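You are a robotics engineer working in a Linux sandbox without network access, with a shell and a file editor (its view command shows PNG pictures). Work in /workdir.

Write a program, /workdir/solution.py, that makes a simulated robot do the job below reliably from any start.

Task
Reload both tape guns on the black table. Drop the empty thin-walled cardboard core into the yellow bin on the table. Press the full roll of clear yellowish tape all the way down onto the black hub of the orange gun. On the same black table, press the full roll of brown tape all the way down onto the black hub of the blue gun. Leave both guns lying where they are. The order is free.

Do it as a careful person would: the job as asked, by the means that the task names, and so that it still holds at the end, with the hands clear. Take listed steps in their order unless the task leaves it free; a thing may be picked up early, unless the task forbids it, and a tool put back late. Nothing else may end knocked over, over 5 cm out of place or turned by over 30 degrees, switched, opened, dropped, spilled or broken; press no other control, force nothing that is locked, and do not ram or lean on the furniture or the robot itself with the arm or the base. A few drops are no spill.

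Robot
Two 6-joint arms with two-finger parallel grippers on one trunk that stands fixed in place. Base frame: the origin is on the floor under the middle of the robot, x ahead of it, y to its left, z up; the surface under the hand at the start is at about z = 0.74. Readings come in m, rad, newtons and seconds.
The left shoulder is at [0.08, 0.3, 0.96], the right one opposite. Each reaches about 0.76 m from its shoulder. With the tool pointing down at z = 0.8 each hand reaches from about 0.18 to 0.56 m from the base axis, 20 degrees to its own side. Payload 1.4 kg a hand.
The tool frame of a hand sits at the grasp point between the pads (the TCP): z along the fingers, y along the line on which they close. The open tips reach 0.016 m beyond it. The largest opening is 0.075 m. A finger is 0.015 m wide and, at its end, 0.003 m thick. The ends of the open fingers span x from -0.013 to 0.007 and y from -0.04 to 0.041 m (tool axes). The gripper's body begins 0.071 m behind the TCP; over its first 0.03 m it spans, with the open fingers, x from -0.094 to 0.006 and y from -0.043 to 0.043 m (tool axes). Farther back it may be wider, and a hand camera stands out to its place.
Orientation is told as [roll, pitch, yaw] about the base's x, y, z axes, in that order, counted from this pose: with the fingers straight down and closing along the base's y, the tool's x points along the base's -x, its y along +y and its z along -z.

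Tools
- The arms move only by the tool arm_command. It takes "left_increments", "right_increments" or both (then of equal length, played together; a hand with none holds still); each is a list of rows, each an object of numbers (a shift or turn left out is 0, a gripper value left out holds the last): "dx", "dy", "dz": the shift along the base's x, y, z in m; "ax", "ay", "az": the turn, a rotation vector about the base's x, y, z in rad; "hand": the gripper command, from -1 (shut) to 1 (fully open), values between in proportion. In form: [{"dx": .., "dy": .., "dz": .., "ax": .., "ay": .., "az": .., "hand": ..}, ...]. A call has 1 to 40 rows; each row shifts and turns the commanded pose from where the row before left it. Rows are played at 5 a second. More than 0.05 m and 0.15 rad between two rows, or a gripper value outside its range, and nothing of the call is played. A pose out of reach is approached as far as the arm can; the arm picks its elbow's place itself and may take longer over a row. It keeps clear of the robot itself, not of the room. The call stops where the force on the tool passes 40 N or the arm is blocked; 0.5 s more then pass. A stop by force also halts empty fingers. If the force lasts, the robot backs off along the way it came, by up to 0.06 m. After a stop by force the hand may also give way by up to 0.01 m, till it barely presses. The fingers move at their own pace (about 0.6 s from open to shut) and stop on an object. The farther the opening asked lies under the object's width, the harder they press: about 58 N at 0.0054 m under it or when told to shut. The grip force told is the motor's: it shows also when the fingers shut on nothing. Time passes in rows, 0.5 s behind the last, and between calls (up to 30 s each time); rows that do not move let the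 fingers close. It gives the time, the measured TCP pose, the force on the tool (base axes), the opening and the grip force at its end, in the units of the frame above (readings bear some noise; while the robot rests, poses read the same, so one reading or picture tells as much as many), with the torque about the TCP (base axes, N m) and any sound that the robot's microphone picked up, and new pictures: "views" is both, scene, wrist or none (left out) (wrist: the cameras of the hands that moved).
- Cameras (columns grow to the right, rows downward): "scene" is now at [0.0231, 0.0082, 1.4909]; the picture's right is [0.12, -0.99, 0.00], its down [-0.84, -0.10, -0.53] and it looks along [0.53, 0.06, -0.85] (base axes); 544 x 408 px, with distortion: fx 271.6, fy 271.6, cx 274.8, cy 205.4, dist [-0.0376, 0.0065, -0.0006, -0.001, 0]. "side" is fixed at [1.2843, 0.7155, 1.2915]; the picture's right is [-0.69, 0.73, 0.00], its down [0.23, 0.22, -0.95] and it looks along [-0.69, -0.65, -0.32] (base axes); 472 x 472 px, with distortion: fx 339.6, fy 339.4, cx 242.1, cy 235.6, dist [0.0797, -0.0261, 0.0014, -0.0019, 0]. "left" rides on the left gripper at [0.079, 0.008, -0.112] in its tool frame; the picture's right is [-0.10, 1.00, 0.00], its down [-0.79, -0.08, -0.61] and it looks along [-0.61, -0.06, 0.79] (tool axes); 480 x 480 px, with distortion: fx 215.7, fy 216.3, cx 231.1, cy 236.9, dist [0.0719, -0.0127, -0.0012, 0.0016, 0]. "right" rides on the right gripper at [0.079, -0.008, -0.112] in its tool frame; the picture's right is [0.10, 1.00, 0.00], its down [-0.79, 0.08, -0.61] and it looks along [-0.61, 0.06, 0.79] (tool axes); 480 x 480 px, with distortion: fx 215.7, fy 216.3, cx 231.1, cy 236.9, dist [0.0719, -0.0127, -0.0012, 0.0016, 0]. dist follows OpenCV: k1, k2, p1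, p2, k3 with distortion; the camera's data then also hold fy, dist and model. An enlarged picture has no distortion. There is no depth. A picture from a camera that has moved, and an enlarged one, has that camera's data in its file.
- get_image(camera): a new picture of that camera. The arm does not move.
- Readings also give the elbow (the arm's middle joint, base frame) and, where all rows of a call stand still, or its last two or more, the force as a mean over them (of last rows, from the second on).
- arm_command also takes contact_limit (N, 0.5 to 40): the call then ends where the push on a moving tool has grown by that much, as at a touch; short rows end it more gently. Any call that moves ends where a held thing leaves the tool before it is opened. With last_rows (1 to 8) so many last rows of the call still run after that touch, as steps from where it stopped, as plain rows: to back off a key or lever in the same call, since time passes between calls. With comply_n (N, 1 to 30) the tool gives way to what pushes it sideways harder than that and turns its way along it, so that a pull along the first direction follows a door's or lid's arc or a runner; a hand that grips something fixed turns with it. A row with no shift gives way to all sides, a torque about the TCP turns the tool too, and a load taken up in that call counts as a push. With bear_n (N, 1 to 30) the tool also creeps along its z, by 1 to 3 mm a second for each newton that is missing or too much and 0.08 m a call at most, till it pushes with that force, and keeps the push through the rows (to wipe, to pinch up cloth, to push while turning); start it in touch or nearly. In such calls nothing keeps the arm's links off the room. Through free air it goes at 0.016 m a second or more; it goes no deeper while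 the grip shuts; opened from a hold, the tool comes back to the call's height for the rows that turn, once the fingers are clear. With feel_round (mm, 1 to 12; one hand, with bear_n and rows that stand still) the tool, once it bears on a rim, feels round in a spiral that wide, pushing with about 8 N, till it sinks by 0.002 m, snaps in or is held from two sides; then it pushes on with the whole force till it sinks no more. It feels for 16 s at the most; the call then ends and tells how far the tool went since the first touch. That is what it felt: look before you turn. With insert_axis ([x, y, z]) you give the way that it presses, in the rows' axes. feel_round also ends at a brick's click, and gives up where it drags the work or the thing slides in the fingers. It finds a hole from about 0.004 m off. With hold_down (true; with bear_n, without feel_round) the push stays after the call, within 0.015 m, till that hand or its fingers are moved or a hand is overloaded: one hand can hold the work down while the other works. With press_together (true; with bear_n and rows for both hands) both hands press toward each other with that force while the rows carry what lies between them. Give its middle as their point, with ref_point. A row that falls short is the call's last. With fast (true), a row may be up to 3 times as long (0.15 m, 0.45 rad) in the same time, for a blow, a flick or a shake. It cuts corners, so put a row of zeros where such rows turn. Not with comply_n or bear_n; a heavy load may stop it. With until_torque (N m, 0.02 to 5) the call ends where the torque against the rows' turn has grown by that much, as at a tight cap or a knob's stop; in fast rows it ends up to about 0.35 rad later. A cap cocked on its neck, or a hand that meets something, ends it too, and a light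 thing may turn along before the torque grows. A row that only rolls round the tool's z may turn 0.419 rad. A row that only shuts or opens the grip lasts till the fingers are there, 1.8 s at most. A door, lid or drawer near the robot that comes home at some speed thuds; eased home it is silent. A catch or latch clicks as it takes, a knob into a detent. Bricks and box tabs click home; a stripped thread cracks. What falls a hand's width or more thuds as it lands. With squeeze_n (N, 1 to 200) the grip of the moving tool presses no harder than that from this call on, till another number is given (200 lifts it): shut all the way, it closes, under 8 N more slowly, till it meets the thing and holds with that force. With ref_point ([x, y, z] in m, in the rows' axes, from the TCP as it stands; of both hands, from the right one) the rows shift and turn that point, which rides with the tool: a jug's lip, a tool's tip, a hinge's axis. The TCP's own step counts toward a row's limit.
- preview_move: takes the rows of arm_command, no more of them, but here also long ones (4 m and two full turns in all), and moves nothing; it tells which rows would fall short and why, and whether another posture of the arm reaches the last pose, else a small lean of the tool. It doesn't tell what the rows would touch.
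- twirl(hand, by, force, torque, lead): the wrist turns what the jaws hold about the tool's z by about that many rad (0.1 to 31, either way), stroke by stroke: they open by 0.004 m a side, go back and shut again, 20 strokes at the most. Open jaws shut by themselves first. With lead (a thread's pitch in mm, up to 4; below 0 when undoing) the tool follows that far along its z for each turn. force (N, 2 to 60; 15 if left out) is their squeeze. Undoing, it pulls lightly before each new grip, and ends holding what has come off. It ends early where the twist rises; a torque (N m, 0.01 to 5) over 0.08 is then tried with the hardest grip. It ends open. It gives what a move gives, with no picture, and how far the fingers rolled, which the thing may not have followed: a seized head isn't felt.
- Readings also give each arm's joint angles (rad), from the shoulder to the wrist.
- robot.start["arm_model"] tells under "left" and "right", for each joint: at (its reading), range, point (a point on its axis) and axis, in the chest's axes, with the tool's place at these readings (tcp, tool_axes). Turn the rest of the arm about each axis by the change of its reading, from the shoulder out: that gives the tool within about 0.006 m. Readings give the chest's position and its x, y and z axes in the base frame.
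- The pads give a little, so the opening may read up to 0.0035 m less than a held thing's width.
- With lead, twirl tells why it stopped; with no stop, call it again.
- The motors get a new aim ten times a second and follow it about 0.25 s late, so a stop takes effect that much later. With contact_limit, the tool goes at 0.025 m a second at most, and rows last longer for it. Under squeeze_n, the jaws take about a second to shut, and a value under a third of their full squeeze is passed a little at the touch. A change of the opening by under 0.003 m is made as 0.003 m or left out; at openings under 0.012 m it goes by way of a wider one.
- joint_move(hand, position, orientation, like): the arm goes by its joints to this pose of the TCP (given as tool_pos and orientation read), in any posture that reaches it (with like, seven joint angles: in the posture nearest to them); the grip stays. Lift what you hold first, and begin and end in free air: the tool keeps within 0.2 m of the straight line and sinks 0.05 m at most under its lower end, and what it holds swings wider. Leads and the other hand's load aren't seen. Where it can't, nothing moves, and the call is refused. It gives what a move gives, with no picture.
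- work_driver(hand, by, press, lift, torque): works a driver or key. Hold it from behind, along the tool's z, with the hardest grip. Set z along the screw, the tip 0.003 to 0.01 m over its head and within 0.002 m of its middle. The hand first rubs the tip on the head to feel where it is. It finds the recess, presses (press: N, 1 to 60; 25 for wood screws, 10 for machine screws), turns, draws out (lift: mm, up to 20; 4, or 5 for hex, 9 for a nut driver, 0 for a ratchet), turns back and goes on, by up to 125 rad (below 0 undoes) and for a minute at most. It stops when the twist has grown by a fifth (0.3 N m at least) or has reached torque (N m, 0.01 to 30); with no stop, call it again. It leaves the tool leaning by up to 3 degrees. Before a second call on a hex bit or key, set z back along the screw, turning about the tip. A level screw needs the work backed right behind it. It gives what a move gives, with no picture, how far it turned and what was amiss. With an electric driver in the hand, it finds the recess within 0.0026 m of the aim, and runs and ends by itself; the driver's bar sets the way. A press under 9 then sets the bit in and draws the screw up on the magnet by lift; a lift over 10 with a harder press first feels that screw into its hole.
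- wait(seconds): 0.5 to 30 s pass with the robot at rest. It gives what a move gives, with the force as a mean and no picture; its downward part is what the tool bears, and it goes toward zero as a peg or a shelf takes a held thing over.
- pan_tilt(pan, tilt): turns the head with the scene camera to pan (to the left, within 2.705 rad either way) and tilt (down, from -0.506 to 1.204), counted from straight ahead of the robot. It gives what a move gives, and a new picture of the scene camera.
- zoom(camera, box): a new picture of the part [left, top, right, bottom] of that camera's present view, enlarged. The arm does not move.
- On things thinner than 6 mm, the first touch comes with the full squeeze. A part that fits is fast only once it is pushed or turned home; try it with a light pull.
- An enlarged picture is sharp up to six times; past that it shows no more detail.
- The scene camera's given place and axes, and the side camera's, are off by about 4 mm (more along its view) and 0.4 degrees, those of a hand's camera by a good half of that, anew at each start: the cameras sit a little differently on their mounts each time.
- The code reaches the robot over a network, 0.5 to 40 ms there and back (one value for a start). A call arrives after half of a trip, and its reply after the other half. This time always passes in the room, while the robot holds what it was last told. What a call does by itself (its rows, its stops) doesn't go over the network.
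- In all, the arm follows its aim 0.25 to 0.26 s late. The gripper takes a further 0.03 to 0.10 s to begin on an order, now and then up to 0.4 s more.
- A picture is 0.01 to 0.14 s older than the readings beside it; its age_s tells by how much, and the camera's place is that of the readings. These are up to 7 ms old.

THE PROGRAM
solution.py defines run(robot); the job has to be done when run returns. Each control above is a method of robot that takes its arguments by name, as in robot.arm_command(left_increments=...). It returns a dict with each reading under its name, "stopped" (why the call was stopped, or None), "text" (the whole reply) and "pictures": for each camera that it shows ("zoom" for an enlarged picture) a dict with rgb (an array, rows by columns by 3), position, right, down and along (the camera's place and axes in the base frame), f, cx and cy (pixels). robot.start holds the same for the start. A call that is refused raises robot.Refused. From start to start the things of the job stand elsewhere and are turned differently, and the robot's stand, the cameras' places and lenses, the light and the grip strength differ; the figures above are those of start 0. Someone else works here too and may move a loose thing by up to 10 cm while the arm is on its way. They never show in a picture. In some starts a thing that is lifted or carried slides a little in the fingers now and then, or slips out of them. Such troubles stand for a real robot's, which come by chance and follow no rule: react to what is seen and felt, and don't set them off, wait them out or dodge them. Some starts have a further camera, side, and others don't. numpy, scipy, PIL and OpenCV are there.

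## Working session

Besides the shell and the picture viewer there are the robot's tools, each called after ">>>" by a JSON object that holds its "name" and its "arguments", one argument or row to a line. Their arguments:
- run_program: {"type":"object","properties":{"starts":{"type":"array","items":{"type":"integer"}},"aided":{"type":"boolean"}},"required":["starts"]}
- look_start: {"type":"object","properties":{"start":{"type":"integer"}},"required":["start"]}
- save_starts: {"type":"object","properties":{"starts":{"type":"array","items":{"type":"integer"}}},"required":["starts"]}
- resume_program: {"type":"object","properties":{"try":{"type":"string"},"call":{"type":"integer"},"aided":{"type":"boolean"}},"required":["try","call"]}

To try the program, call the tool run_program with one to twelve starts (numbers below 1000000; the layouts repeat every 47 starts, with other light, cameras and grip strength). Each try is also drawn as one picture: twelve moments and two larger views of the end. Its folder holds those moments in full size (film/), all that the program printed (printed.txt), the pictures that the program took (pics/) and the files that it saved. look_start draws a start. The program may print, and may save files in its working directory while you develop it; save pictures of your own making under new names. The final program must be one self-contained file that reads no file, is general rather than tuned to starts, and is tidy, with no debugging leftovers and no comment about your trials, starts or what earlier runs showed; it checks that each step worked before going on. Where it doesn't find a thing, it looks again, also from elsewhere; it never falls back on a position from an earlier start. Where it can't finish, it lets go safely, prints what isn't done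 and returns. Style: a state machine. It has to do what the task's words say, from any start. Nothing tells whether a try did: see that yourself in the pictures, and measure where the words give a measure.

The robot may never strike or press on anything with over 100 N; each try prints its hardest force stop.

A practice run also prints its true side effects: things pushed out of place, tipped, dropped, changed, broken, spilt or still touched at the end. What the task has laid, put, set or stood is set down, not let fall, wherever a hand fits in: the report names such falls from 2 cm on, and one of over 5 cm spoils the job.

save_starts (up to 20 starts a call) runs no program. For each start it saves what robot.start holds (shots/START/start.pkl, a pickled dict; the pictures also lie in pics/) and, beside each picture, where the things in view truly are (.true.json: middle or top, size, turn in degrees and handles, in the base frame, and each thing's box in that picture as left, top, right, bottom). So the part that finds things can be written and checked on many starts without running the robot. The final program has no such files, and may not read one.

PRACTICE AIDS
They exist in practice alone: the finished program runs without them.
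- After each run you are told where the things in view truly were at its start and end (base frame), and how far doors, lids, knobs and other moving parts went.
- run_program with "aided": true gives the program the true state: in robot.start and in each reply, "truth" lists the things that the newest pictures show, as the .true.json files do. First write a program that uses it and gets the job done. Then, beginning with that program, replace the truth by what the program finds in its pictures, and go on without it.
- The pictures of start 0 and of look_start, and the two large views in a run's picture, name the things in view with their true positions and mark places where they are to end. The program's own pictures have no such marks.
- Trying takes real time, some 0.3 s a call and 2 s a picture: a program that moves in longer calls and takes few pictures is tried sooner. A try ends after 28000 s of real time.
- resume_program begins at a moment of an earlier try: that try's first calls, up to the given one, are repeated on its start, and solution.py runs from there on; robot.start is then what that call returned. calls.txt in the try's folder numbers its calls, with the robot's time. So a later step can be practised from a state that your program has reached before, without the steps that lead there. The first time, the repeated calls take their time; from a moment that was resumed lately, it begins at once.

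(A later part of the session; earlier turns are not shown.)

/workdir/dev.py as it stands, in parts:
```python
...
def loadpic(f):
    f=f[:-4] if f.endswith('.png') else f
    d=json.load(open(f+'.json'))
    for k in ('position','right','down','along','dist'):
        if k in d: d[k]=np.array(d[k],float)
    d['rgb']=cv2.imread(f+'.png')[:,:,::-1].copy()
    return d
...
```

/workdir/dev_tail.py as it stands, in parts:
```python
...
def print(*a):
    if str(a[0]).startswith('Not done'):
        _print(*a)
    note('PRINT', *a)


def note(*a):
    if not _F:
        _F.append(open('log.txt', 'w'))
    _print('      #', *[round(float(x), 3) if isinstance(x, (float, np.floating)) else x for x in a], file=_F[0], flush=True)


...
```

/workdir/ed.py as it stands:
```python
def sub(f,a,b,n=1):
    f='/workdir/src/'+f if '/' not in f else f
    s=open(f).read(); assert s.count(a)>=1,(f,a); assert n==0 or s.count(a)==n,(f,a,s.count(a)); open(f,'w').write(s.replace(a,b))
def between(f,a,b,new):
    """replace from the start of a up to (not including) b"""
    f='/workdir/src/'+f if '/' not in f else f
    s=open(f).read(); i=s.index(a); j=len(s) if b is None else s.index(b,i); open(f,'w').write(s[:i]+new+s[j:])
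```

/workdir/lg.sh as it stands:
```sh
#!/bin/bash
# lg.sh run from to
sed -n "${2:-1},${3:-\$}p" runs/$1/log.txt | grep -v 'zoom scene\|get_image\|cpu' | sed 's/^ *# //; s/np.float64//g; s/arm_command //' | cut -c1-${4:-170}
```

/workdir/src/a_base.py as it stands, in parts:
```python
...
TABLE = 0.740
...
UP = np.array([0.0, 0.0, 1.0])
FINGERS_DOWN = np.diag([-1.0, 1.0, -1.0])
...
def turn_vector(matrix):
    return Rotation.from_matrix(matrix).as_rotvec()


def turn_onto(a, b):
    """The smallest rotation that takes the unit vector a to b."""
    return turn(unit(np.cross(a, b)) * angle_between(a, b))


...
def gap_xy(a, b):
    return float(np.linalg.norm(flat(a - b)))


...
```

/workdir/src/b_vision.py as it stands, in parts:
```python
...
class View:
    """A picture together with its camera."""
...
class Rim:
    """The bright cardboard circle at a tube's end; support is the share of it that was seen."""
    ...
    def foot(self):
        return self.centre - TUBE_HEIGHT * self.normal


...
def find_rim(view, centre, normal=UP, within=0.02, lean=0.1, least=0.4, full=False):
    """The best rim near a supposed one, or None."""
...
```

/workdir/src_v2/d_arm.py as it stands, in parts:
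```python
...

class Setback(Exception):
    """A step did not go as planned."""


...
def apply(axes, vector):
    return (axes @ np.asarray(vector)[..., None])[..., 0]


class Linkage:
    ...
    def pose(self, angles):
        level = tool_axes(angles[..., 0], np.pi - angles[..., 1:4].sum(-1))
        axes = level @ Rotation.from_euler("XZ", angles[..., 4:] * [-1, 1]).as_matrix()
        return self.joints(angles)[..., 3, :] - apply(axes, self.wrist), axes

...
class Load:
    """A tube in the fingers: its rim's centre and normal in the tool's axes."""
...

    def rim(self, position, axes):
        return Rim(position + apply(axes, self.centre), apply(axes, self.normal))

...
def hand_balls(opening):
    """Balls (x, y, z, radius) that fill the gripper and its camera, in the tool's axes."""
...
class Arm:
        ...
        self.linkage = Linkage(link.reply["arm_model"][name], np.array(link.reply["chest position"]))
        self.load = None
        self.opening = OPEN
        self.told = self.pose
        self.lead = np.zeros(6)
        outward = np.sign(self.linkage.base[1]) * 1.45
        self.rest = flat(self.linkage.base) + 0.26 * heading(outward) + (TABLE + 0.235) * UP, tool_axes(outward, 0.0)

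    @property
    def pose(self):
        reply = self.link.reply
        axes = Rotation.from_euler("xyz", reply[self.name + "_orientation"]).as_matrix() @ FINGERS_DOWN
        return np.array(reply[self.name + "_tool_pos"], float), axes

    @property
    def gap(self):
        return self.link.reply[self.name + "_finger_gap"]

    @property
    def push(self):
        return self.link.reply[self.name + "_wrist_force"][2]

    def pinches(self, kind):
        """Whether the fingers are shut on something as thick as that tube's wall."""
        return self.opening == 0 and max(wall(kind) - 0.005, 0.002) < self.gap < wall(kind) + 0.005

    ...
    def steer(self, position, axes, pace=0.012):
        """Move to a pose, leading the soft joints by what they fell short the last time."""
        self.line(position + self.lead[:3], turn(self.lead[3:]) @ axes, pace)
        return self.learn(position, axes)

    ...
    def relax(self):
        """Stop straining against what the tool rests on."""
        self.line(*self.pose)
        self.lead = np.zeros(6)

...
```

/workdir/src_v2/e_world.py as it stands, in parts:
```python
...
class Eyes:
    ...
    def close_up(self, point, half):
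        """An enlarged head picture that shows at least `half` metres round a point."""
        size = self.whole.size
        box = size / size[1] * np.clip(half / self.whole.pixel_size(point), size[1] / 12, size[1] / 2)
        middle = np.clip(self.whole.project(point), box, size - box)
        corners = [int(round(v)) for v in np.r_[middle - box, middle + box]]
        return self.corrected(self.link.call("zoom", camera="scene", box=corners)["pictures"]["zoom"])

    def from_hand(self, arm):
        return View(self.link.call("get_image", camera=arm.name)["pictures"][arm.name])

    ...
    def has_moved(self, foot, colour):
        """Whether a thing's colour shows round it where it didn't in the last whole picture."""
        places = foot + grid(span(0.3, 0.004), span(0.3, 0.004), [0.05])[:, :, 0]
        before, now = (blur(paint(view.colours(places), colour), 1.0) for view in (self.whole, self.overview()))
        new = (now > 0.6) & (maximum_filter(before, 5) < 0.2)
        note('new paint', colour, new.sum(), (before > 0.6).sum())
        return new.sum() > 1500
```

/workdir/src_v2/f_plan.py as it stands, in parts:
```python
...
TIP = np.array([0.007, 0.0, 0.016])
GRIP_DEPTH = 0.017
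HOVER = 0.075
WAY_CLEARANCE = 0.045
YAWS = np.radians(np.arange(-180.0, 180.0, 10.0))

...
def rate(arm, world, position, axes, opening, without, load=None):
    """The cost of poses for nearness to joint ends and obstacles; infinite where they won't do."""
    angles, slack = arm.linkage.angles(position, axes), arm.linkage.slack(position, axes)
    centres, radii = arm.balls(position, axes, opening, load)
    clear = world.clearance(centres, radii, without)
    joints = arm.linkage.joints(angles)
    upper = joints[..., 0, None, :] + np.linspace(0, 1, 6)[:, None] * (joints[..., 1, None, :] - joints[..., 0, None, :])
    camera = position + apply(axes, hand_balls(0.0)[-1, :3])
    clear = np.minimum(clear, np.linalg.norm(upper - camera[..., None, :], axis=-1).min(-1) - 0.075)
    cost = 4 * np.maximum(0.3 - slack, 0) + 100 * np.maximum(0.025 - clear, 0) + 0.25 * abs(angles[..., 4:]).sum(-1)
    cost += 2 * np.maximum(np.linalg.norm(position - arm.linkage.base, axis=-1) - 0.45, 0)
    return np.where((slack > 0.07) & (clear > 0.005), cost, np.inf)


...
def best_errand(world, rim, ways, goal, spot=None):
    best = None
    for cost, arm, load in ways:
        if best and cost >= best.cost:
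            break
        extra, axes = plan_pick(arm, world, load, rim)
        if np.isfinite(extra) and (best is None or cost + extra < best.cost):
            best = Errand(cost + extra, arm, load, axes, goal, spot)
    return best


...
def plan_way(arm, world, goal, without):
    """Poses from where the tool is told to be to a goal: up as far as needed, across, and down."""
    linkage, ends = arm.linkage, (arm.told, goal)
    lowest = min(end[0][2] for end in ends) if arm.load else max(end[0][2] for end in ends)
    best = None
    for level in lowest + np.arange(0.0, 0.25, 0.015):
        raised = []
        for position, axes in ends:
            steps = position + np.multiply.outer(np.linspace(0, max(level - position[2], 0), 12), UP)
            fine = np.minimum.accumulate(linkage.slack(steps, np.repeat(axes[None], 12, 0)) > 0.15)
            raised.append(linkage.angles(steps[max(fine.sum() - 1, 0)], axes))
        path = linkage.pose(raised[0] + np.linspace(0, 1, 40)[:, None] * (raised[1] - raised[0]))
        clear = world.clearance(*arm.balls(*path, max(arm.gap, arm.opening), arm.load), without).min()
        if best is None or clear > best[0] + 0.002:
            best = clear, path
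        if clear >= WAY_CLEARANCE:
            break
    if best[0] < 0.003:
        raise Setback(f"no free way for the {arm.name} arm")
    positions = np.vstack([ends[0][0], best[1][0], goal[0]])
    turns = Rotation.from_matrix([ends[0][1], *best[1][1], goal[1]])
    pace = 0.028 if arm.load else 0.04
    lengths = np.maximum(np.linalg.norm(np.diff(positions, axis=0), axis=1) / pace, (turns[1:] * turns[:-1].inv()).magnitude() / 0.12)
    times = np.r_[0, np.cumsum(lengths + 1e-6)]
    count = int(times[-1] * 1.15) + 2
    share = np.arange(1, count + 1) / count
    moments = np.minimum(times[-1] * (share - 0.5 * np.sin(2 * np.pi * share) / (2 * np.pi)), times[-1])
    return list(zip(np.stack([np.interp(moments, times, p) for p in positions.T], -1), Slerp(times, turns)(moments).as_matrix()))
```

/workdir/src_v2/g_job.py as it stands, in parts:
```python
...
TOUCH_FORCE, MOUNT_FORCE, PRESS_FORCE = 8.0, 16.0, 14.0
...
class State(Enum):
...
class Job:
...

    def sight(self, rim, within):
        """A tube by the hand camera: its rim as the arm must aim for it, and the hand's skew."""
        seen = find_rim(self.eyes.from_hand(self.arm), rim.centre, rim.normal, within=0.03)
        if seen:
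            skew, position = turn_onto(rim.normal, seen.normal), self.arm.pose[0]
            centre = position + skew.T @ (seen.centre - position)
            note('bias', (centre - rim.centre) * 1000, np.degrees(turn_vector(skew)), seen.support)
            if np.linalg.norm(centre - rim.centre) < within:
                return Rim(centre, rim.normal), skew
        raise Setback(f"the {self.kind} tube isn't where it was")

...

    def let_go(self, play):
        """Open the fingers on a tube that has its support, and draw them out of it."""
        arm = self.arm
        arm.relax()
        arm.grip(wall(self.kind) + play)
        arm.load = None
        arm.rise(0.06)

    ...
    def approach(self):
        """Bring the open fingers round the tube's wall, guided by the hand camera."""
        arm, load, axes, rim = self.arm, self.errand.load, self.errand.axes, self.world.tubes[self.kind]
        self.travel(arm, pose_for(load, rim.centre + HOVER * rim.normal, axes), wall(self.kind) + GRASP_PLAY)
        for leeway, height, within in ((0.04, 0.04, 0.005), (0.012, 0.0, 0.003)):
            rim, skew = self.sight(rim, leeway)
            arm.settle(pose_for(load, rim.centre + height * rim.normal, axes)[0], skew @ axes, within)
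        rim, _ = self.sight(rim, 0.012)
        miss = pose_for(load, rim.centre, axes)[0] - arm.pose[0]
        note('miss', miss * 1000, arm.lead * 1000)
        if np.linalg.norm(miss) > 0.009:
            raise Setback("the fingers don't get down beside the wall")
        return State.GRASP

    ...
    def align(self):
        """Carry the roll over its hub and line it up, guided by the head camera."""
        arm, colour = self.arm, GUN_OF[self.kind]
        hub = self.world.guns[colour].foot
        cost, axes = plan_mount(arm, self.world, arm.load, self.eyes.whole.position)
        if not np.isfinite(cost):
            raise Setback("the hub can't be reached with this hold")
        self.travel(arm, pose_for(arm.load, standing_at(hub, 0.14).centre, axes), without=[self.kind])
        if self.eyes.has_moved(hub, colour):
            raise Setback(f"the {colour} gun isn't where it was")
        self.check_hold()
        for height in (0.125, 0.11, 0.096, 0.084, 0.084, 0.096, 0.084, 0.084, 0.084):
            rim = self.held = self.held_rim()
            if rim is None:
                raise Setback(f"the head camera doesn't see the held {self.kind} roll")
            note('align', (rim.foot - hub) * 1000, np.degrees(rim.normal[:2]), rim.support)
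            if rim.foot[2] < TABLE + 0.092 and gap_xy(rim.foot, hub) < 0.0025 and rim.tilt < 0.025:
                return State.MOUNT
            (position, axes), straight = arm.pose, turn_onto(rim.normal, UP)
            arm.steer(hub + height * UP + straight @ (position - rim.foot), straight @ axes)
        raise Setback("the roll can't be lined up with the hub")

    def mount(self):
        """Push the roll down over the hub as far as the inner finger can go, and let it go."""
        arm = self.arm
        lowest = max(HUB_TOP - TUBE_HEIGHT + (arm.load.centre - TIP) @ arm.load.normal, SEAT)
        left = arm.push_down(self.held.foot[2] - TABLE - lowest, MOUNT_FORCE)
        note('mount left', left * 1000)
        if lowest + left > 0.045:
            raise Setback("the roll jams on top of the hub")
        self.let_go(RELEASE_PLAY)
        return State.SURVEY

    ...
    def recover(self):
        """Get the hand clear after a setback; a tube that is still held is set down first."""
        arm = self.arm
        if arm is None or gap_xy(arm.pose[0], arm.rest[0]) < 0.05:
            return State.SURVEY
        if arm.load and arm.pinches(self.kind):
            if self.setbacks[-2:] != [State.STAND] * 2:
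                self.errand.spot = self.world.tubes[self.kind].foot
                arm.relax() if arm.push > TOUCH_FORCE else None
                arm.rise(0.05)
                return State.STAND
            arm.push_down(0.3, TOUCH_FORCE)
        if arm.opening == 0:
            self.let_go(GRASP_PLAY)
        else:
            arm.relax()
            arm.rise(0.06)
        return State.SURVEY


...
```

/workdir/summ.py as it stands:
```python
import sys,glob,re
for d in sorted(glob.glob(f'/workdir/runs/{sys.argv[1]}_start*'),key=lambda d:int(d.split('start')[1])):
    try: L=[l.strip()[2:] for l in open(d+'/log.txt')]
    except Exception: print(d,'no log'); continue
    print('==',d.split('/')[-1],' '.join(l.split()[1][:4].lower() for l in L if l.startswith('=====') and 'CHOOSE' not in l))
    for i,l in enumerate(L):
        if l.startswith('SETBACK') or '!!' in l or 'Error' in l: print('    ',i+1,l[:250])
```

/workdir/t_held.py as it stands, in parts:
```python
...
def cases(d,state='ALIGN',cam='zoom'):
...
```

```bash
cd /workdir; cat > t_hand.py <<'EOF'
from t_held import *
def R(e): return Rotation.from_euler('xyz',e).as_matrix()@FINGERS_DOWN
for d in sorted(glob.glob('runs/012_start*')):
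    log=pickle.load(open(d+'/log.pkl','rb'))
    for state in ('GRASP','ALIGN'):
      for cam in ('left','right'):
        for p,st,t in cases(d,state,cam):
            if st[1]=='core': continue
            v=View(loadpic(p)); c=np.array(t['centre'])+0.036*UP
            o=[]
            for full in (False,True):
                r=find_rim(v,c,UP,lean=0.15,least=0.3,full=full)
                o.append(None if r is None else np.r_[(r.centre-v.position)@v.axes*1000,np.degrees(r.normal@v.axes),r.support*100])
            print(p[9:],st[0][0],st[1][0],'true dz',round((v.position[2]-c[2])*1000),*o)
EOF
python3 t_hand.py | sort
```

```text
start1/pics/055_right.png G c true dz 71 [ 43.1   3.8 146.1  -2.2  50.7 -26.7  68.9] [ 42.4   4.  145.   -2.3  50.6 -26.7  77.7]
start1/pics/059_right.png A c true dz 74 [ 43.    3.8 146.2  -2.3  50.7 -26.7  66.7] [ 42.4   4.  145.   -2.3  50.6 -26.7  76.8]
start1/pics/144_left.png G b true dz 74 [-47.9  -1.5 146.1   2.5  50.8 -26.4  68.9] [-47.4  -1.4 145.1   2.4  50.8 -26.4  67.7]
start1/pics/167_left.png G b true dz 68 [-46.8   3.1 142.2   2.4  50.9 -26.3  67.8] [-46.9   3.2 142.3   2.3  50.8 -26.5  69.5]
start1/pics/170_left.png A b true dz 69 [-46.6   3.1 141.9   2.4  50.9 -26.2  67.8] [-46.9   3.2 142.2   2.4  50.7 -26.5  68.8]
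start11/pics/055_right.png G c true dz 75 [-46.9  -5.8 135.5  -2.1  48.2 -30.9  66.7] [-47.   -5.6 135.5  -2.1  48.2 -30.9  70.5]
start11/pics/058_right.png A c true dz 85 [-48.4 -15.2 142.4  -1.5  48.3 -30.8  72.2] [-47.  -14.4 140.   -1.8  48.4 -30.6  70.1]
start11/pics/110_right.png G c true dz 76 [-47.2  -6.1 136.1  -1.9  48.4 -30.5  67.8] [-47.   -5.9 135.7  -2.1  48.4 -30.6  71.4]
start11/pics/114_right.png A c true dz 75 [-43.9  -4.7 130.6  -3.8  48.9 -29.6  57.8] [-47.2  -5.8 135.6  -2.3  48.4 -30.5  70. ]
start11/pics/183_left.png G b true dz 51 [-43.8   1.2 143.6   3.2  55.9 -12.   51.1] [-43.2   1.1 142.2   3.7  55.9 -12.1  41.5]
start14/pics/054_right.png G c true dz 74 [-45.7  -5.9 136.3  -2.8  50.8 -26.3  71.1] [-46.1  -5.9 136.8  -2.6  50.8 -26.4  73.7]
start14/pics/058_right.png A c true dz 72 [-46.8  -5.9 137.7  -3.2  50.8 -26.4  63.3] [-46.1  -5.9 136.7  -2.5  50.8 -26.4  65.9]
start14/pics/111_right.png G c true dz 86 [-46.3  -6.6 137.5  -2.2  48.3 -30.8  70. ] [-46.2  -6.4 137.3  -2.2  48.2 -30.9  76.7]
start14/pics/115_right.png A c true dz 82 [-47.3  -6.7 139.2  -2.3  48.3 -30.8  72.2] [-46.2  -6.3 137.1  -2.2  48.3 -30.7  62.8]
start14/pics/163_right.png G c true dz 86 [-46.   -6.1 137.   -2.   48.3 -30.7  70. ] [-46.2  -5.9 137.1  -2.1  48.2 -30.9  73.5]
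start14/pics/166_right.png A c true dz 83 [-47.   -6.  138.4  -2.4  48.3 -30.8  64.4] [-46.2  -5.8 137.   -2.1  48.3 -30.8  65. ]
start14/pics/216_right.png G c true dz 76 [-46.2  -5.4 136.9  -2.5  50.9 -26.3  67.8] [-46.2  -5.2 136.8  -2.4  50.8 -26.4  74.1]
start14/pics/220_right.png A c true dz 71 [-47.6  -5.5 139.1  -2.6  50.7 -26.6  66.7] [-46.2  -5.2 136.8  -2.4  50.8 -26.3  67. ]
start14/pics/269_right.png G c true dz 87 [-46.3  -6.4 137.2  -2.2  48.2 -30.9  68.9] [-46.2  -6.1 136.9  -2.1  48.1 -31.   73.5]
start14/pics/273_right.png A c true dz 82 [-46.9  -6.2 138.   -2.5  48.1 -31.   63.3] [-46.3  -6.1 136.9  -2.2  48.2 -30.9  65.9]
start2/pics/055_right.png G c true dz 77 [ 48.    1.1 142.9  -3.   51.  -26.   68.9] [ 47.6   1.3 142.2  -3.   50.9 -26.1  77.1]
start2/pics/058_right.png A c true dz 73 [ 47.6   1.2 142.3  -2.9  51.  -25.9  68.9] [ 47.6   1.3 142.2  -2.9  50.9 -26.1  68.6]
start2/pics/121_left.png G b true dz 75 [-43.    4.9 146.6   2.8  50.6 -26.8  67.8] [-43.3   4.8 147.1   3.2  50.5 -26.9  56.5]
start2/pics/125_left.png A b true dz 64 [-43.1   4.8 146.6   3.1  50.5 -26.9  71.1] [-43.3   4.7 146.9   3.2  50.5 -26.9  69.1]
start4/pics/079_right.png G c true dz 70 [ 47.   -0.9 141.2  -3.3  52.9 -21.7  71.1] [ 46.1  -0.6 139.8  -3.1  52.9 -21.8  74.1]
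start4/pics/082_right.png A c true dz 74 [ 46.2  -0.7 140.1  -2.9  53.  -21.6  67.8] [ 46.1  -0.6 140.   -3.   52.9 -21.7  72.2]
start4/pics/156_left.png G b true dz 72 [-45.7   3.  141.9   2.2  51.  -26.1  63.3] [-46.2   2.8 142.9   2.8  50.9 -26.2  58.3]
start4/pics/159_left.png A b true dz 75 [-46.9   2.7 143.8   2.8  50.8 -26.3  67.8] [-46.3   2.7 142.8   2.7  50.9 -26.3  64.6]
start6/pics/054_right.png G c true dz 75 [ 46.1   4.1 145.7  -3.2  50.8 -26.3  71.1] [ 45.1   4.4 144.   -2.9  50.8 -26.3  72.3]
start6/pics/058_right.png A c true dz 82 [ 45.9  -2.3 147.9  -2.4  50.5 -26.9  72.2] [ 45.7  -2.1 147.7  -2.4  50.5 -27.   76.3]
start6/pics/124_left.png G b true dz 78 [-45.9  -0.2 143.9   2.5  51.  -26.   74.4] [-46.1  -0.2 144.1   2.7  50.9 -26.1  70.1]
start6/pics/128_left.png A b true dz 77 [-46.3  -0.3 144.4   2.7  50.9 -26.1  74.4] [-46.2  -0.3 144.1   2.7  50.9 -26.1  69.5]
```

```bash
cd /workdir; cat > /tmp/e.py <<'EOF'
import sys; sys.path.insert(0,'/workdir')
from ed import *
between('g_job.py','    def sight(self, rim, within):','    def let_go(','''    def rim_near(self, view, rim, **options):
        return find_rim(view, rim.centre, rim.normal, full=self.kind != "core", **options)

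    def sight(self, rim, within):
        """A tube by the hand camera: its rim as the arm must aim for it, and the hand's skew."""
        seen = self.rim_near(self.eyes.from_hand(self.arm), rim, within=0.03)
        if seen:
            skew, position = turn_onto(rim.normal, seen.normal), self.arm.pose[0]
            centre = position + skew.T @ (seen.centre - position)
            note('bias', (centre - rim.centre) * 1000, np.degrees(turn_vector(skew)), seen.support)
            if np.linalg.norm(centre - rim.centre) < within:
                return Rim(centre, rim.normal), skew
        raise Setback(f"the {self.kind} tube isn't where it was")

    def check_hold(self):
        """See that the tube is in the fingers, and measure how it lies there."""
        arm = self.arm
        if not arm.pinches(self.kind):
            raise Setback(f"the {self.kind} tube isn't in the hand")
        if arm.load.in_sight:
            position, axes = arm.pose
            seen = self.rim_near(self.eyes.from_hand(arm), arm.load.rim(position, axes), lean=0.15, least=0.35)
            if seen is None:
                raise Setback(f"the {self.kind} tube isn't seen in the hand")
            arm.load = Load(self.kind, (seen.centre - position) @ axes, seen.normal @ axes)
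            note('load', arm.load.centre * 1000, np.degrees(arm.load.normal), 'depth', (arm.load.centre - TIP) @ arm.load.normal * 1000, seen.support)

    def held_rim(self):
        """The held tube's rim as the head camera sees it, or None."""
        expected = self.arm.load.rim(*self.arm.pose)
        seen = self.rim_near(self.eyes.close_up(expected.centre, 0.08), expected, within=0.025)
        return seen if seen and np.linalg.norm(seen.centre - expected.centre) < 0.04 else None

''')
sub('g_job.py','''        rim, _ = self.sight(rim, 0.012)
''','''        if load.in_sight:
            rim, _ = self.sight(rim, 0.012)
''')
sub('d_arm.py','''    def rim(self, position, axes):
''','''    @property
    def in_sight(self):
        """Whether the hand camera stands far enough above the rim to measure it."""
        return (CAMERA - self.centre) @ self.normal > 0.03

    def rim(self, position, axes):
''')
sub('d_arm.py','''class Setback(Exception):''','''CAMERA = np.array([0.079, 0.0, -0.112])


class Setback(Exception):''')
sub('f_plan.py','camera = position + apply(axes, hand_balls(0.0)[-1, :3])','camera = position + apply(axes, CAMERA)')
sub('f_plan.py','axis=-1).min(-1) - 0.075)','axis=-1).min(-1) - 0.08)')
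sub('f_plan.py','WAY_CLEARANCE = 0.045\n','WAY_CLEARANCE = 0.025\nSAG_PER_REACH = 0.06\n')
sub('f_plan.py','''    best = None
    for level in''','''    wanted = WAY_CLEARANCE + SAG_PER_REACH * max(gap_xy(end[0], linkage.base) for end in ends)
    best = None
    for level in''')
sub('f_plan.py','if clear >= WAY_CLEARANCE:','if clear >= wanted:')
sub('f_plan.py','GRIP_DEPTH = 0.017','GRIP_DEPTH = 0.024')
sub('e_world.py','return new.sum() > 1500','return new.sum() > 20 + 0.15 * (before > 0.6).sum()')
between('g_job.py','        for height in (0.125, 0.11,','    def mount(','''        for attempt, height in enumerate((0.125, 0.11, 0.096, 0.084, 0.084, 0.084, 0.096, 0.084, 0.084, 0.084, 0.084)):
            rim = self.held = self.held_rim()
            if rim is None:
                raise Setback(f"the head camera doesn't see the held {self.kind} roll")
            note('align', (rim.foot - hub) * 1000, np.degrees(rim.normal[:2]), rim.support)
            leeway = max(1.0, attempt / 6)
            if rim.foot[2] < TABLE + 0.092 and gap_xy(rim.foot, hub) < 0.0025 * leeway and rim.tilt < 0.025 * leeway:
                return State.MOUNT
            (position, axes), straight = arm.pose, turn_onto(rim.normal, UP)
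            arm.steer(hub + height * UP + straight @ (position - rim.foot), straight @ axes)
        raise Setback("the roll can't be lined up with the hub")

''')
sub('g_job.py','''                arm.relax() if arm.push > TOUCH_FORCE else None
''','''                if arm.push > TOUCH_FORCE:
                    arm.relax()
''')
EOF
python3 /tmp/e.py; python3 build.py dev_tail.py; cat t_plan.py; python3 t_plan.py 1 4 5 11 14
```

```text
from solution import *
from dev import truth
from builtins import print
import pickle,time,sys
np.set_printoptions(suppress=True,linewidth=200,precision=3)
class R: pass
N={'core':'empty tape core','clear':'clear tape roll','brown':'brown tape stock roll'}
def world(s):
    T=truth(s); w=World()
    for k,n in N.items(): w.tubes[k]=Rim(np.array(T[n]['centre'])+[0,0,0.036],UP)
    o=T['orange tape gun hub']; h=np.radians(o['yaw']+90)
    w.guns['orange']=Placed(np.r_[o['top'][:2],TABLE],h)
    w.guns['blue']=Placed(w.guns['orange'].to_base([0.063,0.2485,0]),h)
    w.bin=Placed(np.r_[T['parts bin']['centre'][:2],TABLE],np.radians(T['parts bin']['yaw']+90))
    return w
def setup(s):
    r=R(); r.start=pickle.load(open(f'shots/{s}/start.pkl','rb')); L=Link(r)
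    return [Arm(L,'left'),Arm(L,'right')],world(s)
if __name__=='__main__':
  for s in map(int,sys.argv[1:]):
    arms,w=setup(s)
    line='%2d'%s
    for k in N:
        t=time.time(); e=plan_errand(arms,w,k,np.array([0.023,0,1.49]),True)
        if e is None: line+=' | %s NONE'%k; continue
        line+=' | %s %s p%2.0f s%+d c%.1f %s'%(k,e.arm.name[0],np.degrees(np.arctan2(-e.load.normal[0], -e.load.normal[2])),np.sign(e.load.centre[1]),e.cost,'' if e.spot is None else e.spot)
        if k=='core':
            c,(p,Q,sink)=plan_drop(e.arm,w,e.load,np.array([0.023,0,1.49])); del w.tubes['core']; line+=' pitch%.0f sink%.2f'%(np.degrees(np.arccos(-Q[2,2])),sink)
        else:
            seat=Rim(w.guns[GUN_OF[k]].foot+0.078*UP,UP); line+=' pr%.1f'%min(plan_press(a,w,k,seat)[0] for a in arms)
        line+=' %.0fs'%(time.time()-t) if time.time()-t>2 else ''
    print(line)
 1 | core r p40 s+1 c2.2  pitch50 sink0.12 | clear r p25 s+1 c0.4  pr0.1 | brown l p25 s-1 c0.5  pr0.1
 4 | core r p35 s+1 c4.0  pitch70 sink0.06 | clear r p30 s+1 c0.8  pr0.0 | brown l p25 s-1 c0.3  pr0.1
 5 | core r p35 s+1 c3.6  pitch80 sink0.04 | clear r p25 s+1 c0.3  pr0.0 | brown l p25 s-1 c0.2  pr0.0
11 | core r p35 s+1 c2.1  pitch50 sink0.10 | clear r p20 s-1 c0.7  pr0.0 | brown l p40 s+1 c1.4 [0.59 0.06 0.77] pr1.2
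14 | core r p40 s+1 c2.2  pitch50 sink0.12 | clear r p20 s-1 c0.5  pr0.0 | brown r p55 s+1 c3.9  pr1.2
```

>>> {"name": "run_program", "arguments": {
  "starts": [1,4,5,11,14],
  "aided": true
}}

```text
start 1: the program ran to its end; ended at 202 s after 158 calls; force stops 0; side effects: none; picture: runs/013_start1/film.png
truly, at the start (base frame, m): empty tape core middle [0.279, -0.319, 0.776], turned -147.0 degrees; parts bin middle [0.704, -0.351, 0.802], turned -30.0 degrees; clear tape roll middle [0.425, -0.373, 0.776], turned -82.0 degrees; orange tape gun hub top [0.497, -0.078, 0.746], turned -90.0 degrees; brown tape stock roll middle [0.319, 0.35, 0.776], turned 164.0 degrees; clear tape end middle [0.414, -0.317, 0.776], turned to 0.0 degrees (shut 0.0, open 140.0); sixth clear tape length middle [0.471, -0.339, 0.776], turned to 0.0 degrees (shut 0.0, open 140.0); fifth clear tape length middle [0.481, -0.358, 0.776], turned to -0.0 degrees (shut 0.0, open 140.0); orange gun wiper middle [0.496, -0.196, 0.782], turned to 0.0 degrees (shut -20.0, open 50.0); blue gun brake knob middle [0.56, 0.17, 0.823], turned to 0.0 degrees (shut 0.0, open 180.0); orange gun roller middle [0.561, -0.176, 0.782], turned to -0.0 degrees (shut 0.0, open 360.0); blue gun hub spring middle [0.578, 0.201, 0.778], slid to -0.0 (shut 0.0, open 0.004); blue gun hub middle [0.56, 0.17, 0.777], turned to -0.1 degrees (shut 0.0, open 360.0); orange gun brake knob middle [0.497, -0.078, 0.823], turned to 0.0 degrees (shut 0.0, open 180.0); orange gun tape guide middle [0.588, -0.158, 0.786], turned to -0.2 degrees (shut 0.0, open 38.0); orange gun hub middle [0.497, -0.079, 0.777], turned to -0.0 degrees (shut 0.0, open 360.0)
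truly, at the end (base frame, m): empty tape core middle [0.719, -0.335, 0.78], turned 150.0 degrees; parts bin middle [0.704, -0.351, 0.802], turned -30.0 degrees; clear tape roll middle [0.5, -0.073, 0.782], turned -64.0 degrees; orange tape gun hub top [0.499, -0.073, 0.746], turned -92.0 degrees; brown tape stock roll middle [0.56, 0.166, 0.782], turned 166.0 degrees
truly, parts that move: clear tape end turns from 0 (shut) to 140 (open) degrees: 0 at the start, 0 to 0 on the way, 0 at the end; sixth clear tape length turns from 0 (shut) to 140 (open) degrees: 0 at the start, 0 to 0 on the way, 0 at the end; fifth clear tape length turns from 0 (shut) to 140 (open) degrees: -0 at the start, -0 to -0 on the way, 0 at the end; orange gun wiper turns from -20 (shut) to 50 (open) degrees: 0 at the start, -0.1 to 0 on the way, -0 at the end; blue gun brake knob turns from 0 (shut) to 180 (open) degrees: 0 at the start, 0 to 0 on the way, 0 at the end; orange gun roller turns from 0 (shut) to 360 (open) degrees: -0 at the start, -0 to -0 on the way, -0 at the end; blue gun hub spring slides from 0 (shut) to 4 (open) mm: -0 at the start, -0 to 2.7 on the way, 1.2 at the end; blue gun hub turns from 0 (shut) to 360 (open) degrees: -0.1 at the start, -1.1 to 0.4 on the way, -1 at the end

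start 4: the program ran to its end; ended at 292 s after 232 calls; force stops 0; side effects: none; picture: runs/013_start4/film.png
truly, at the start (base frame, m): empty tape core middle [0.315, -0.359, 0.776], turned -73.0 degrees; parts bin middle [0.795, -0.394, 0.802], turned 170.0 degrees; clear tape roll middle [0.621, -0.437, 0.776], turned -99.0 degrees; orange tape gun hub top [0.497, -0.128, 0.746], turned -90.0 degrees; brown tape stock roll middle [0.398, 0.29, 0.776], turned -11.0 degrees; blue tape gun hub top [0.56, 0.12, 0.747], turned -90.0 degrees; orange gun wiper middle [0.496, -0.246, 0.782], turned to 0.0 degrees (shut -20.0, open 50.0); orange gun roller middle [0.561, -0.226, 0.782], turned to -0.0 degrees (shut 0.0, open 360.0); orange gun brake knob middle [0.497, -0.128, 0.823], turned to 0.0 degrees (shut 0.0, open 180.0); orange gun hub middle [0.497, -0.129, 0.777], turned to -0.0 degrees (shut 0.0, open 360.0); orange gun tape guide middle [0.588, -0.208, 0.786], turned to -0.2 degrees (shut 0.0, open 38.0); blue gun brake knob middle [0.56, 0.12, 0.823], turned to 0.0 degrees (shut 0.0, open 180.0); blue gun hub spring middle [0.578, 0.151, 0.778], slid to -0.0 (shut 0.0, open 0.004); orange gun hub spring middle [0.515, -0.097, 0.778], slid to -0.0 (shut 0.0, open 0.004); blue gun hub middle [0.56, 0.12, 0.777], turned to -0.1 degrees (shut 0.0, open 360.0); orange tape gun middle [0.587, -0.166, 0.782], turned -90.0 degrees
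truly, at the end (base frame, m): empty tape core middle [0.815, -0.432, 0.78], turned -78.0 degrees; parts bin middle [0.795, -0.394, 0.802], turned 170.0 degrees; clear tape roll middle [0.644, -0.436, 0.776], turned -102.0 degrees; orange tape gun hub top [0.497, -0.128, 0.746], turned -90.0 degrees; brown tape stock roll middle [0.56, 0.116, 0.782], turned -29.0 degrees; blue tape gun hub top [0.56, 0.115, 0.746], turned -88.0 degrees
truly, parts that move: orange gun wiper turns from -20 (shut) to 50 (open) degrees: 0 at the start, 0 to 0 on the way, 0 at the end; orange gun roller turns from 0 (shut) to 360 (open) degrees: -0 at the start, -0 to -0 on the way, -0 at the end; orange gun brake knob turns from 0 (shut) to 180 (open) degrees: 0 at the start, 0 to 0 on the way, 0 at the end; orange gun hub turns from 0 (shut) to 360 (open) degrees: -0 at the start, -0 to -0 on the way, -0 at the end; orange gun tape guide turns from 0 (shut) to 38 (open) degrees: -0.2 at the start, -0.2 to -0.2 on the way, -0.2 at the end; blue gun brake knob turns from 0 (shut) to 180 (open) degrees: 0 at the start, 0 to 0 on the way, 0 at the end; blue gun hub spring slides from 0 (shut) to 4 (open) mm: -0 at the start, -0 to 2.4 on the way, 1.6 at the end; orange gun hub spring slides from 0 (shut) to 4 (open) mm: -0 at the start, -0 to -0 on the way, -0 at the end
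Not done: the clear roll is not pressed home on the orange gun.

start 5: the program ran to its end; ended at 210 s after 169 calls; force stops 0; side effects: none; picture: runs/013_start5/film.png
truly, at the start (base frame, m): empty tape core middle [0.284, -0.124, 0.776], turned -167.0 degrees; parts bin middle [0.8, -0.38, 0.802], turned 165.0 degrees; clear tape roll middle [0.429, -0.341, 0.776], turned -5.0 degrees; orange tape gun hub top [0.447, -0.078, 0.746], turned -90.0 degrees; brown tape stock roll middle [0.376, 0.442, 0.776], turned -104.0 degrees; blue tape gun hub top [0.51, 0.17, 0.747], turned -90.0 degrees; seventh clear tape length middle [0.389, -0.3, 0.776], turned to 0.0 degrees (shut 0.0, open 140.0); sixth clear tape length middle [0.407, -0.288, 0.776], turned to 0.0 degrees (shut 0.0, open 140.0); eighth clear tape length middle [0.377, -0.317, 0.776], turned to 0.0 degrees (shut 0.0, open 140.0); clear tape end middle [0.372, -0.338, 0.776], turned to 0.0 degrees (shut 0.0, open 140.0); orange gun wiper middle [0.446, -0.196, 0.782], turned to 0.0 degrees (shut -20.0, open 50.0); blue gun brake knob middle [0.51, 0.17, 0.823], turned to 0.0 degrees (shut 0.0, open 180.0); orange gun roller middle [0.511, -0.176, 0.782], turned to -0.0 degrees (shut 0.0, open 360.0); blue gun hub middle [0.51, 0.17, 0.777], turned to -0.1 degrees (shut 0.0, open 360.0); orange gun tape guide middle [0.538, -0.158, 0.786], turned to -0.2 degrees (shut 0.0, open 38.0); orange gun brake knob middle [0.447, -0.078, 0.823], turned to 0.0 degrees (shut 0.0, open 180.0)
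truly, at the end (base frame, m): empty tape core middle [0.823, -0.397, 0.78], turned 145.0 degrees; parts bin middle [0.8, -0.38, 0.802], turned 165.0 degrees; clear tape roll middle [0.447, -0.074, 0.782], turned -5.0 degrees; orange tape gun hub top [0.447, -0.075, 0.746], turned -92.0 degrees; brown tape stock roll middle [0.51, 0.167, 0.782], turned -164.0 degrees; blue tape gun hub top [0.51, 0.166, 0.746], turned -88.0 degrees
truly, parts that move: seventh clear tape length turns from 0 (shut) to 140 (open) degrees: 0 at the start, 0 to 0 on the way, 0 at the end; sixth clear tape length turns from 0 (shut) to 140 (open) degrees: 0 at the start, 0 to 0 on the way, 0 at the end; eighth clear tape length turns from 0 (shut) to 140 (open) degrees: 0 at the start, 0 to 0 on the way, 0 at the end; clear tape end turns from 0 (shut) to 140 (open) degrees: 0 at the start, 0 to 0 on the way, 0 at the end; orange gun wiper turns from -20 (shut) to 50 (open) degrees: 0 at the start, 0 to 0 on the way, -0 at the end; blue gun brake knob turns from 0 (shut) to 180 (open) degrees: 0 at the start, 0 to 0 on the way, 0 at the end; orange gun roller turns from 0 (shut) to 360 (open) degrees: -0 at the start, -0 to -0 on the way, -0 at the end; blue gun hub turns from 0 (shut) to 360 (open) degrees: -0.1 at the start, -0.9 to 0.2 on the way, -0.9 at the end

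start 11: the program ran to its end; ended at 275 s after 201 calls; force stops 0; side effects: none; picture: runs/013_start11/film.png
truly, at the start (base frame, m): empty tape core middle [0.34, -0.213, 0.776], turned -38.0 degrees; parts bin middle [0.558, -0.705, 0.802], turned -87.0 degrees; clear tape roll middle [0.243, -0.364, 0.776], turned 5.0 degrees; orange tape gun hub top [0.473, -0.23, 0.746], turned -135.0 degrees; brown tape stock roll middle [0.672, 0.178, 0.776], turned 43.0 degrees; blue tape gun hub top [0.693, -0.099, 0.747], turned -135.0 degrees; orange gun wiper middle [0.389, -0.313, 0.782], turned to 0.0 degrees (shut -20.0, open 50.0); orange gun brake knob middle [0.473, -0.23, 0.823], turned to 0.0 degrees (shut 0.0, open 180.0); orange gun roller middle [0.449, -0.344, 0.782], turned to -0.0 degrees (shut 0.0, open 360.0); orange gun tape guide middle [0.481, -0.351, 0.786], turned to -0.2 degrees (shut 0.0, open 38.0); orange gun hub middle [0.472, -0.23, 0.777], turned to -0.0 degrees (shut 0.0, open 360.0); first clear tape length middle [0.298, -0.349, 0.776], turned to -0.0 degrees (shut 0.0, open 140.0); second clear tape length middle [0.288, -0.329, 0.776], turned to -0.0 degrees (shut 0.0, open 140.0); orange gun hub spring middle [0.507, -0.221, 0.778], slid to -0.0 (shut 0.0, open 0.004); orange tape gun middle [0.51, -0.32, 0.782], turned -135.0 degrees; blue gun wiper middle [0.608, -0.182, 0.782], turned to -0.0 degrees (shut -20.0, open 50.0)
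truly, at the end (base frame, m): empty tape core middle [0.547, -0.711, 0.78], turned -87.0 degrees; parts bin middle [0.558, -0.705, 0.802], turned -87.0 degrees; clear tape roll middle [0.471, -0.233, 0.782], turned 34.0 degrees; orange tape gun hub top [0.47, -0.233, 0.746], turned -133.0 degrees; brown tape stock roll middle [0.706, -0.091, 0.782], turned 57.0 degrees; blue tape gun hub top [0.705, -0.091, 0.746], turned -142.0 degrees; orange gun wiper middle [0.388, -0.318, 0.782], turned to 0.0 degrees (shut -20.0, open 50.0)
truly, parts that move: orange gun wiper turns from -20 (shut) to 50 (open) degrees: 0 at the start, 0 to 0 on the way, 0 at the end; orange gun brake knob turns from 0 (shut) to 180 (open) degrees: 0 at the start, 0 to 0 on the way, 0 at the end; orange gun roller turns from 0 (shut) to 360 (open) degrees: -0 at the start, -0 to -0 on the way, -0 at the end; orange gun tape guide turns from 0 (shut) to 38 (open) degrees: -0.2 at the start, -0.2 to -0.2 on the way, -0.2 at the end; orange gun hub turns from 0 (shut) to 360 (open) degrees: -0 at the start, -0 to 2.5 on the way, 1.8 at the end; first clear tape length turns from 0 (shut) to 140 (open) degrees: -0 at the start, -0.1 to -0 on the way, -0 at the end; second clear tape length turns from 0 (shut) to 140 (open) degrees: -0 at the start, -0 to -0 on the way, 0 at the end; orange gun hub spring slides from 0 (shut) to 4 (open) mm: -0 at the start, -0 to 2.1 on the way, 1.6 at the end

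start 14: the program ran to its end; ended at 233 s after 171 calls; force stops 0; side effects: none; picture: runs/013_start14/film.png
truly, at the start (base frame, m): empty tape core middle [0.223, -0.12, 0.776], turned 60.0 degrees; parts bin middle [0.588, -0.674, 0.802], turned -68.0 degrees; clear tape roll middle [0.234, -0.517, 0.776], turned 79.0 degrees; orange tape gun hub top [0.473, -0.23, 0.746], turned -135.0 degrees; brown tape stock roll middle [0.639, 0.024, 0.776], turned -10.0 degrees; blue tape gun hub top [0.693, -0.099, 0.747], turned -135.0 degrees; orange gun wiper middle [0.389, -0.313, 0.782], turned to 0.0 degrees (shut -20.0, open 50.0); orange gun brake knob middle [0.473, -0.23, 0.823], turned to 0.0 degrees (shut 0.0, open 180.0); orange gun roller middle [0.449, -0.344, 0.782], turned to -0.0 degrees (shut 0.0, open 360.0); orange gun tape guide middle [0.481, -0.351, 0.786], turned to -0.2 degrees (shut 0.0, open 38.0); orange gun hub middle [0.472, -0.23, 0.777], turned to -0.0 degrees (shut 0.0, open 360.0); orange gun hub spring middle [0.507, -0.221, 0.778], slid to -0.0 (shut 0.0, open 0.004); orange tape gun middle [0.51, -0.32, 0.782], turned -135.0 degrees; blue gun wiper middle [0.608, -0.182, 0.782], turned to -0.0 degrees (shut -20.0, open 50.0); blue gun roller middle [0.669, -0.214, 0.782], turned to 1.9 degrees (shut 0.0, open 360.0); blue gun tape guide middle [0.701, -0.22, 0.786], turned to -0.2 degrees (shut 0.0, open 38.0)
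truly, at the end (base frame, m): empty tape core middle [0.575, -0.689, 0.78], turned -46.0 degrees; parts bin middle [0.588, -0.674, 0.802], turned -68.0 degrees; clear tape roll middle [0.472, -0.233, 0.782], turned 119.0 degrees; orange tape gun hub top [0.471, -0.233, 0.746], turned -133.0 degrees; brown tape stock roll middle [0.714, -0.087, 0.782], turned 27.0 degrees; blue tape gun hub top [0.713, -0.087, 0.746], turned -145.0 degrees; orange gun wiper middle [0.389, -0.318, 0.782], turned to -0.0 degrees (shut -20.0, open 50.0)
truly, parts that move: orange gun wiper turns from -20 (shut) to 50 (open) degrees: 0 at the start, 0 to 0 on the way, -0 at the end; orange gun brake knob turns from 0 (shut) to 180 (open) degrees: 0 at the start, 0 to 0 on the way, 0 at the end; orange gun roller turns from 0 (shut) to 360 (open) degrees: -0 at the start, -0 to -0 on the way, -0 at the end; orange gun tape guide turns from 0 (shut) to 38 (open) degrees: -0.2 at the start, -0.2 to -0.2 on the way, -0.2 at the end; orange gun hub turns from 0 (shut) to 360 (open) degrees: -0 at the start, -3.1 to -0 on the way, -3.1 at the end; orange gun hub spring slides from 0 (shut) to 4 (open) mm: -0 at the start, -0 to 2.1 on the way, 1.6 at the end; blue gun wiper turns from -20 (shut) to 50 (open) degrees: -0 at the start, -0.1 to -0 on the way, -0 at the end; blue gun roller turns from 0 (shut) to 360 (open) degrees: 1.9 at the start, 1.8 to 1.9 on the way, 1.8 at the end
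```

```bash
cd /workdir; python3 summ.py 013; cat > sl.sh <<'EOF'
for d in runs/$1_start*; do echo -n "$d: "; grep -h "# load\|!! stopped\|===== GRASP" $d/log.txt | sed 's/.*depth \([0-9.-]*\).*/\1/; s/.*stopped in row \([0-9]*\).*/LOST\1/; s/.*GRASP /| /' | tr '\n' ' '; echo; done
EOF
sh sl.sh 013; ./lg.sh 013_start4 70 125
```

```text
== 013_start1 surv appr gras drop surv appr gras alig moun surv pres surv appr gras alig moun surv pres surv
== 013_start4 surv appr gras drop surv appr gras alig reco stan surv appr reco surv appr reco surv appr reco surv appr reco surv appr reco surv appr gras alig moun surv pres surv
     102 SETBACK the clear tube isn't seen in the hand
     160 SETBACK the clear tube isn't where it was
     192 SETBACK the clear tube isn't where it was
     224 SETBACK the clear tube isn't where it was
     255 SETBACK the clear tube isn't where it was
     287 SETBACK the clear tube isn't where it was
== 013_start5 surv appr gras drop surv appr gras alig moun surv pres surv appr reco surv appr gras alig moun surv pres surv
     194 SETBACK the brown tube isn't where it was
== 013_start11 surv appr reco surv appr gras drop surv appr gras alig moun surv pres surv appr gras stan surv appr gras alig moun surv pres surv
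     26 SETBACK the core tube isn't where it was
== 013_start14 surv appr reco surv appr gras drop surv appr gras alig moun surv pres surv appr gras alig moun surv pres surv
     25 SETBACK the core tube isn't where it was
runs/013_start1: | core 24.985 24.809 | clear 24.582 24.711 | brown 27.253 26.968 
runs/013_start11: | core 23.19 23.284 | clear 24.809 17.534 | brown | brown 
runs/013_start14: | core 25.45 25.105 | clear 24.089 23.961 | brown 
runs/013_start4: | core 25.787 26.031 | clear 26.95 | brown 23.53 23.017 
runs/013_start5: | core 25.733 22.698 | clear 25.093 18.679 | brown 24.995 24.999 
errand clear right pitch 30 side 1 yaw -30 cost 0.875 hub None
===== APPROACH clear
39 r n21 t56.4 pos[0.5969, -0.4755, 0.8716] gap 0.0454 F[8.1, -3.2, 0.1]
bias [-8.6 -4.4 10.5] [-2.8 -3.7 -0. ] 0.933
41 r n3 t57.6 pos[0.5925, -0.4769, 0.8571] gap 0.0454 F[6.3, -2.8, 0.3]
bias [-1.9  0.1  0.9] [-2.9 -3.7 -0. ] 0.911
43 r n5 t59.3 pos[0.5922, -0.4776, 0.8315] gap 0.0454 F[0.5, -1.1, 1.9]
44 r n3 t60.5 pos[0.5861, -0.477, 0.8099] gap 0.0454 F[-5.0, 1.0, 0.3]
45 r n2 t61.4 pos[0.589, -0.4777, 0.8124] gap 0.0454 F[-1.1, 0.0, -0.7]
46 r n2 t62.3 pos[0.5887, -0.4767, 0.8123] gap 0.0454 F[-5.0, 0.5, 0.0]
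bias [-0.7 -0.9 -1. ] [-2.8 -3.7 -0. ] 0.719
miss [-0.6 -1.8  2.3] [-0.7 -0.   1.9  1.3 -0.  -2.3]
===== GRASP clear
48 r n4 t64.0 pos[0.5899, -0.4767, 0.8127] gap 0.0211 F[2.6, -0.3, -0.1]
   TRUE clear [0.617, -0.431, 0.777] t1 yNone
49 r n5 t65.5 pos[0.572, -0.4727, 0.8308] gap 0.0211 F[1.6, 0.0, -5.9]
   TRUE clear [0.596, -0.426, 0.794] t5 yNone
load [-4.4 46.  -9.6] [-28.1  -1.2 -49.9] depth 26.95 0.735
===== ALIGN clear
51 r n21 t70.4 pos[0.4873, -0.18, 0.924] gap 0.0208 F[6.0, 1.1, -2.1]
   TRUE clear [0.497, -0.143, 0.883] t4 yNone
new paint orange 0 1137
SETBACK the clear tube isn't seen in the hand
PRINT align: the clear tube isn't seen in the hand
===== RECOVER clear
54 r n5 t72.6 pos[0.4894, -0.1789, 0.9719] gap 0.0208 F[-0.8, -1.0, -5.5]
   TRUE clear [0.499, -0.141, 0.931] t3 yNone
===== STAND clear
55 r n17 t76.6 pos[0.5848, -0.4677, 0.8324] gap 0.0208 F[-8.9, 2.9, -3.6]
   TRUE clear [0.616, -0.428, 0.792] t3 yNone
56 r n3 t77.8 pos[0.6013, -0.4715, 0.8478] gap 0.0208 F[-5.0, 1.8, -3.2]
   TRUE clear [0.634, -0.432, 0.808] t1 yNone
57 r n3 t78.9 pos[0.6029, -0.4717, 0.8408] gap 0.0208 F[1.7, -0.6, -2.3]
   TRUE clear [0.635, -0.432, 0.802] t1 yNone
58 r n3 t80.0 pos[0.6011, -0.4716, 0.8279] gap 0.0208 F[2.1, 0.5, -2.0]
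   TRUE clear [0.634, -0.432, 0.789] t1 yNone
59 r n3 t81.1 pos[0.6023, -0.472, 0.8229] gap 0.0208 F[-0.3, -0.6, -2.5]
   TRUE clear [0.635, -0.432, 0.784] t1 yNone
60 r n3 t82.3 pos[0.6022, -0.4718, 0.8157] gap 0.0208 F[5.1, -1.5, 0.9]
   TRUE clear [0.635, -0.432, 0.777] t1 yNone
61 r n3 t83.4 pos[0.6031, -0.4722, 0.8141] gap 0.0208 F[6.5, -2.2, 4.0]
   TRUE clear [0.635, -0.433, 0.776] t0 yNone
62 r n3 t84.5 pos[0.6031, -0.4727, 0.8131] gap 0.0208 F[6.3, -0.7, 7.8]
63 r n3 t85.7 pos[0.6076, -0.4741, 0.8127] gap 0.0208 F[4.7, -0.3, 7.4]
   TRUE clear [0.64, -0.434, 0.776] t0 yNone
```

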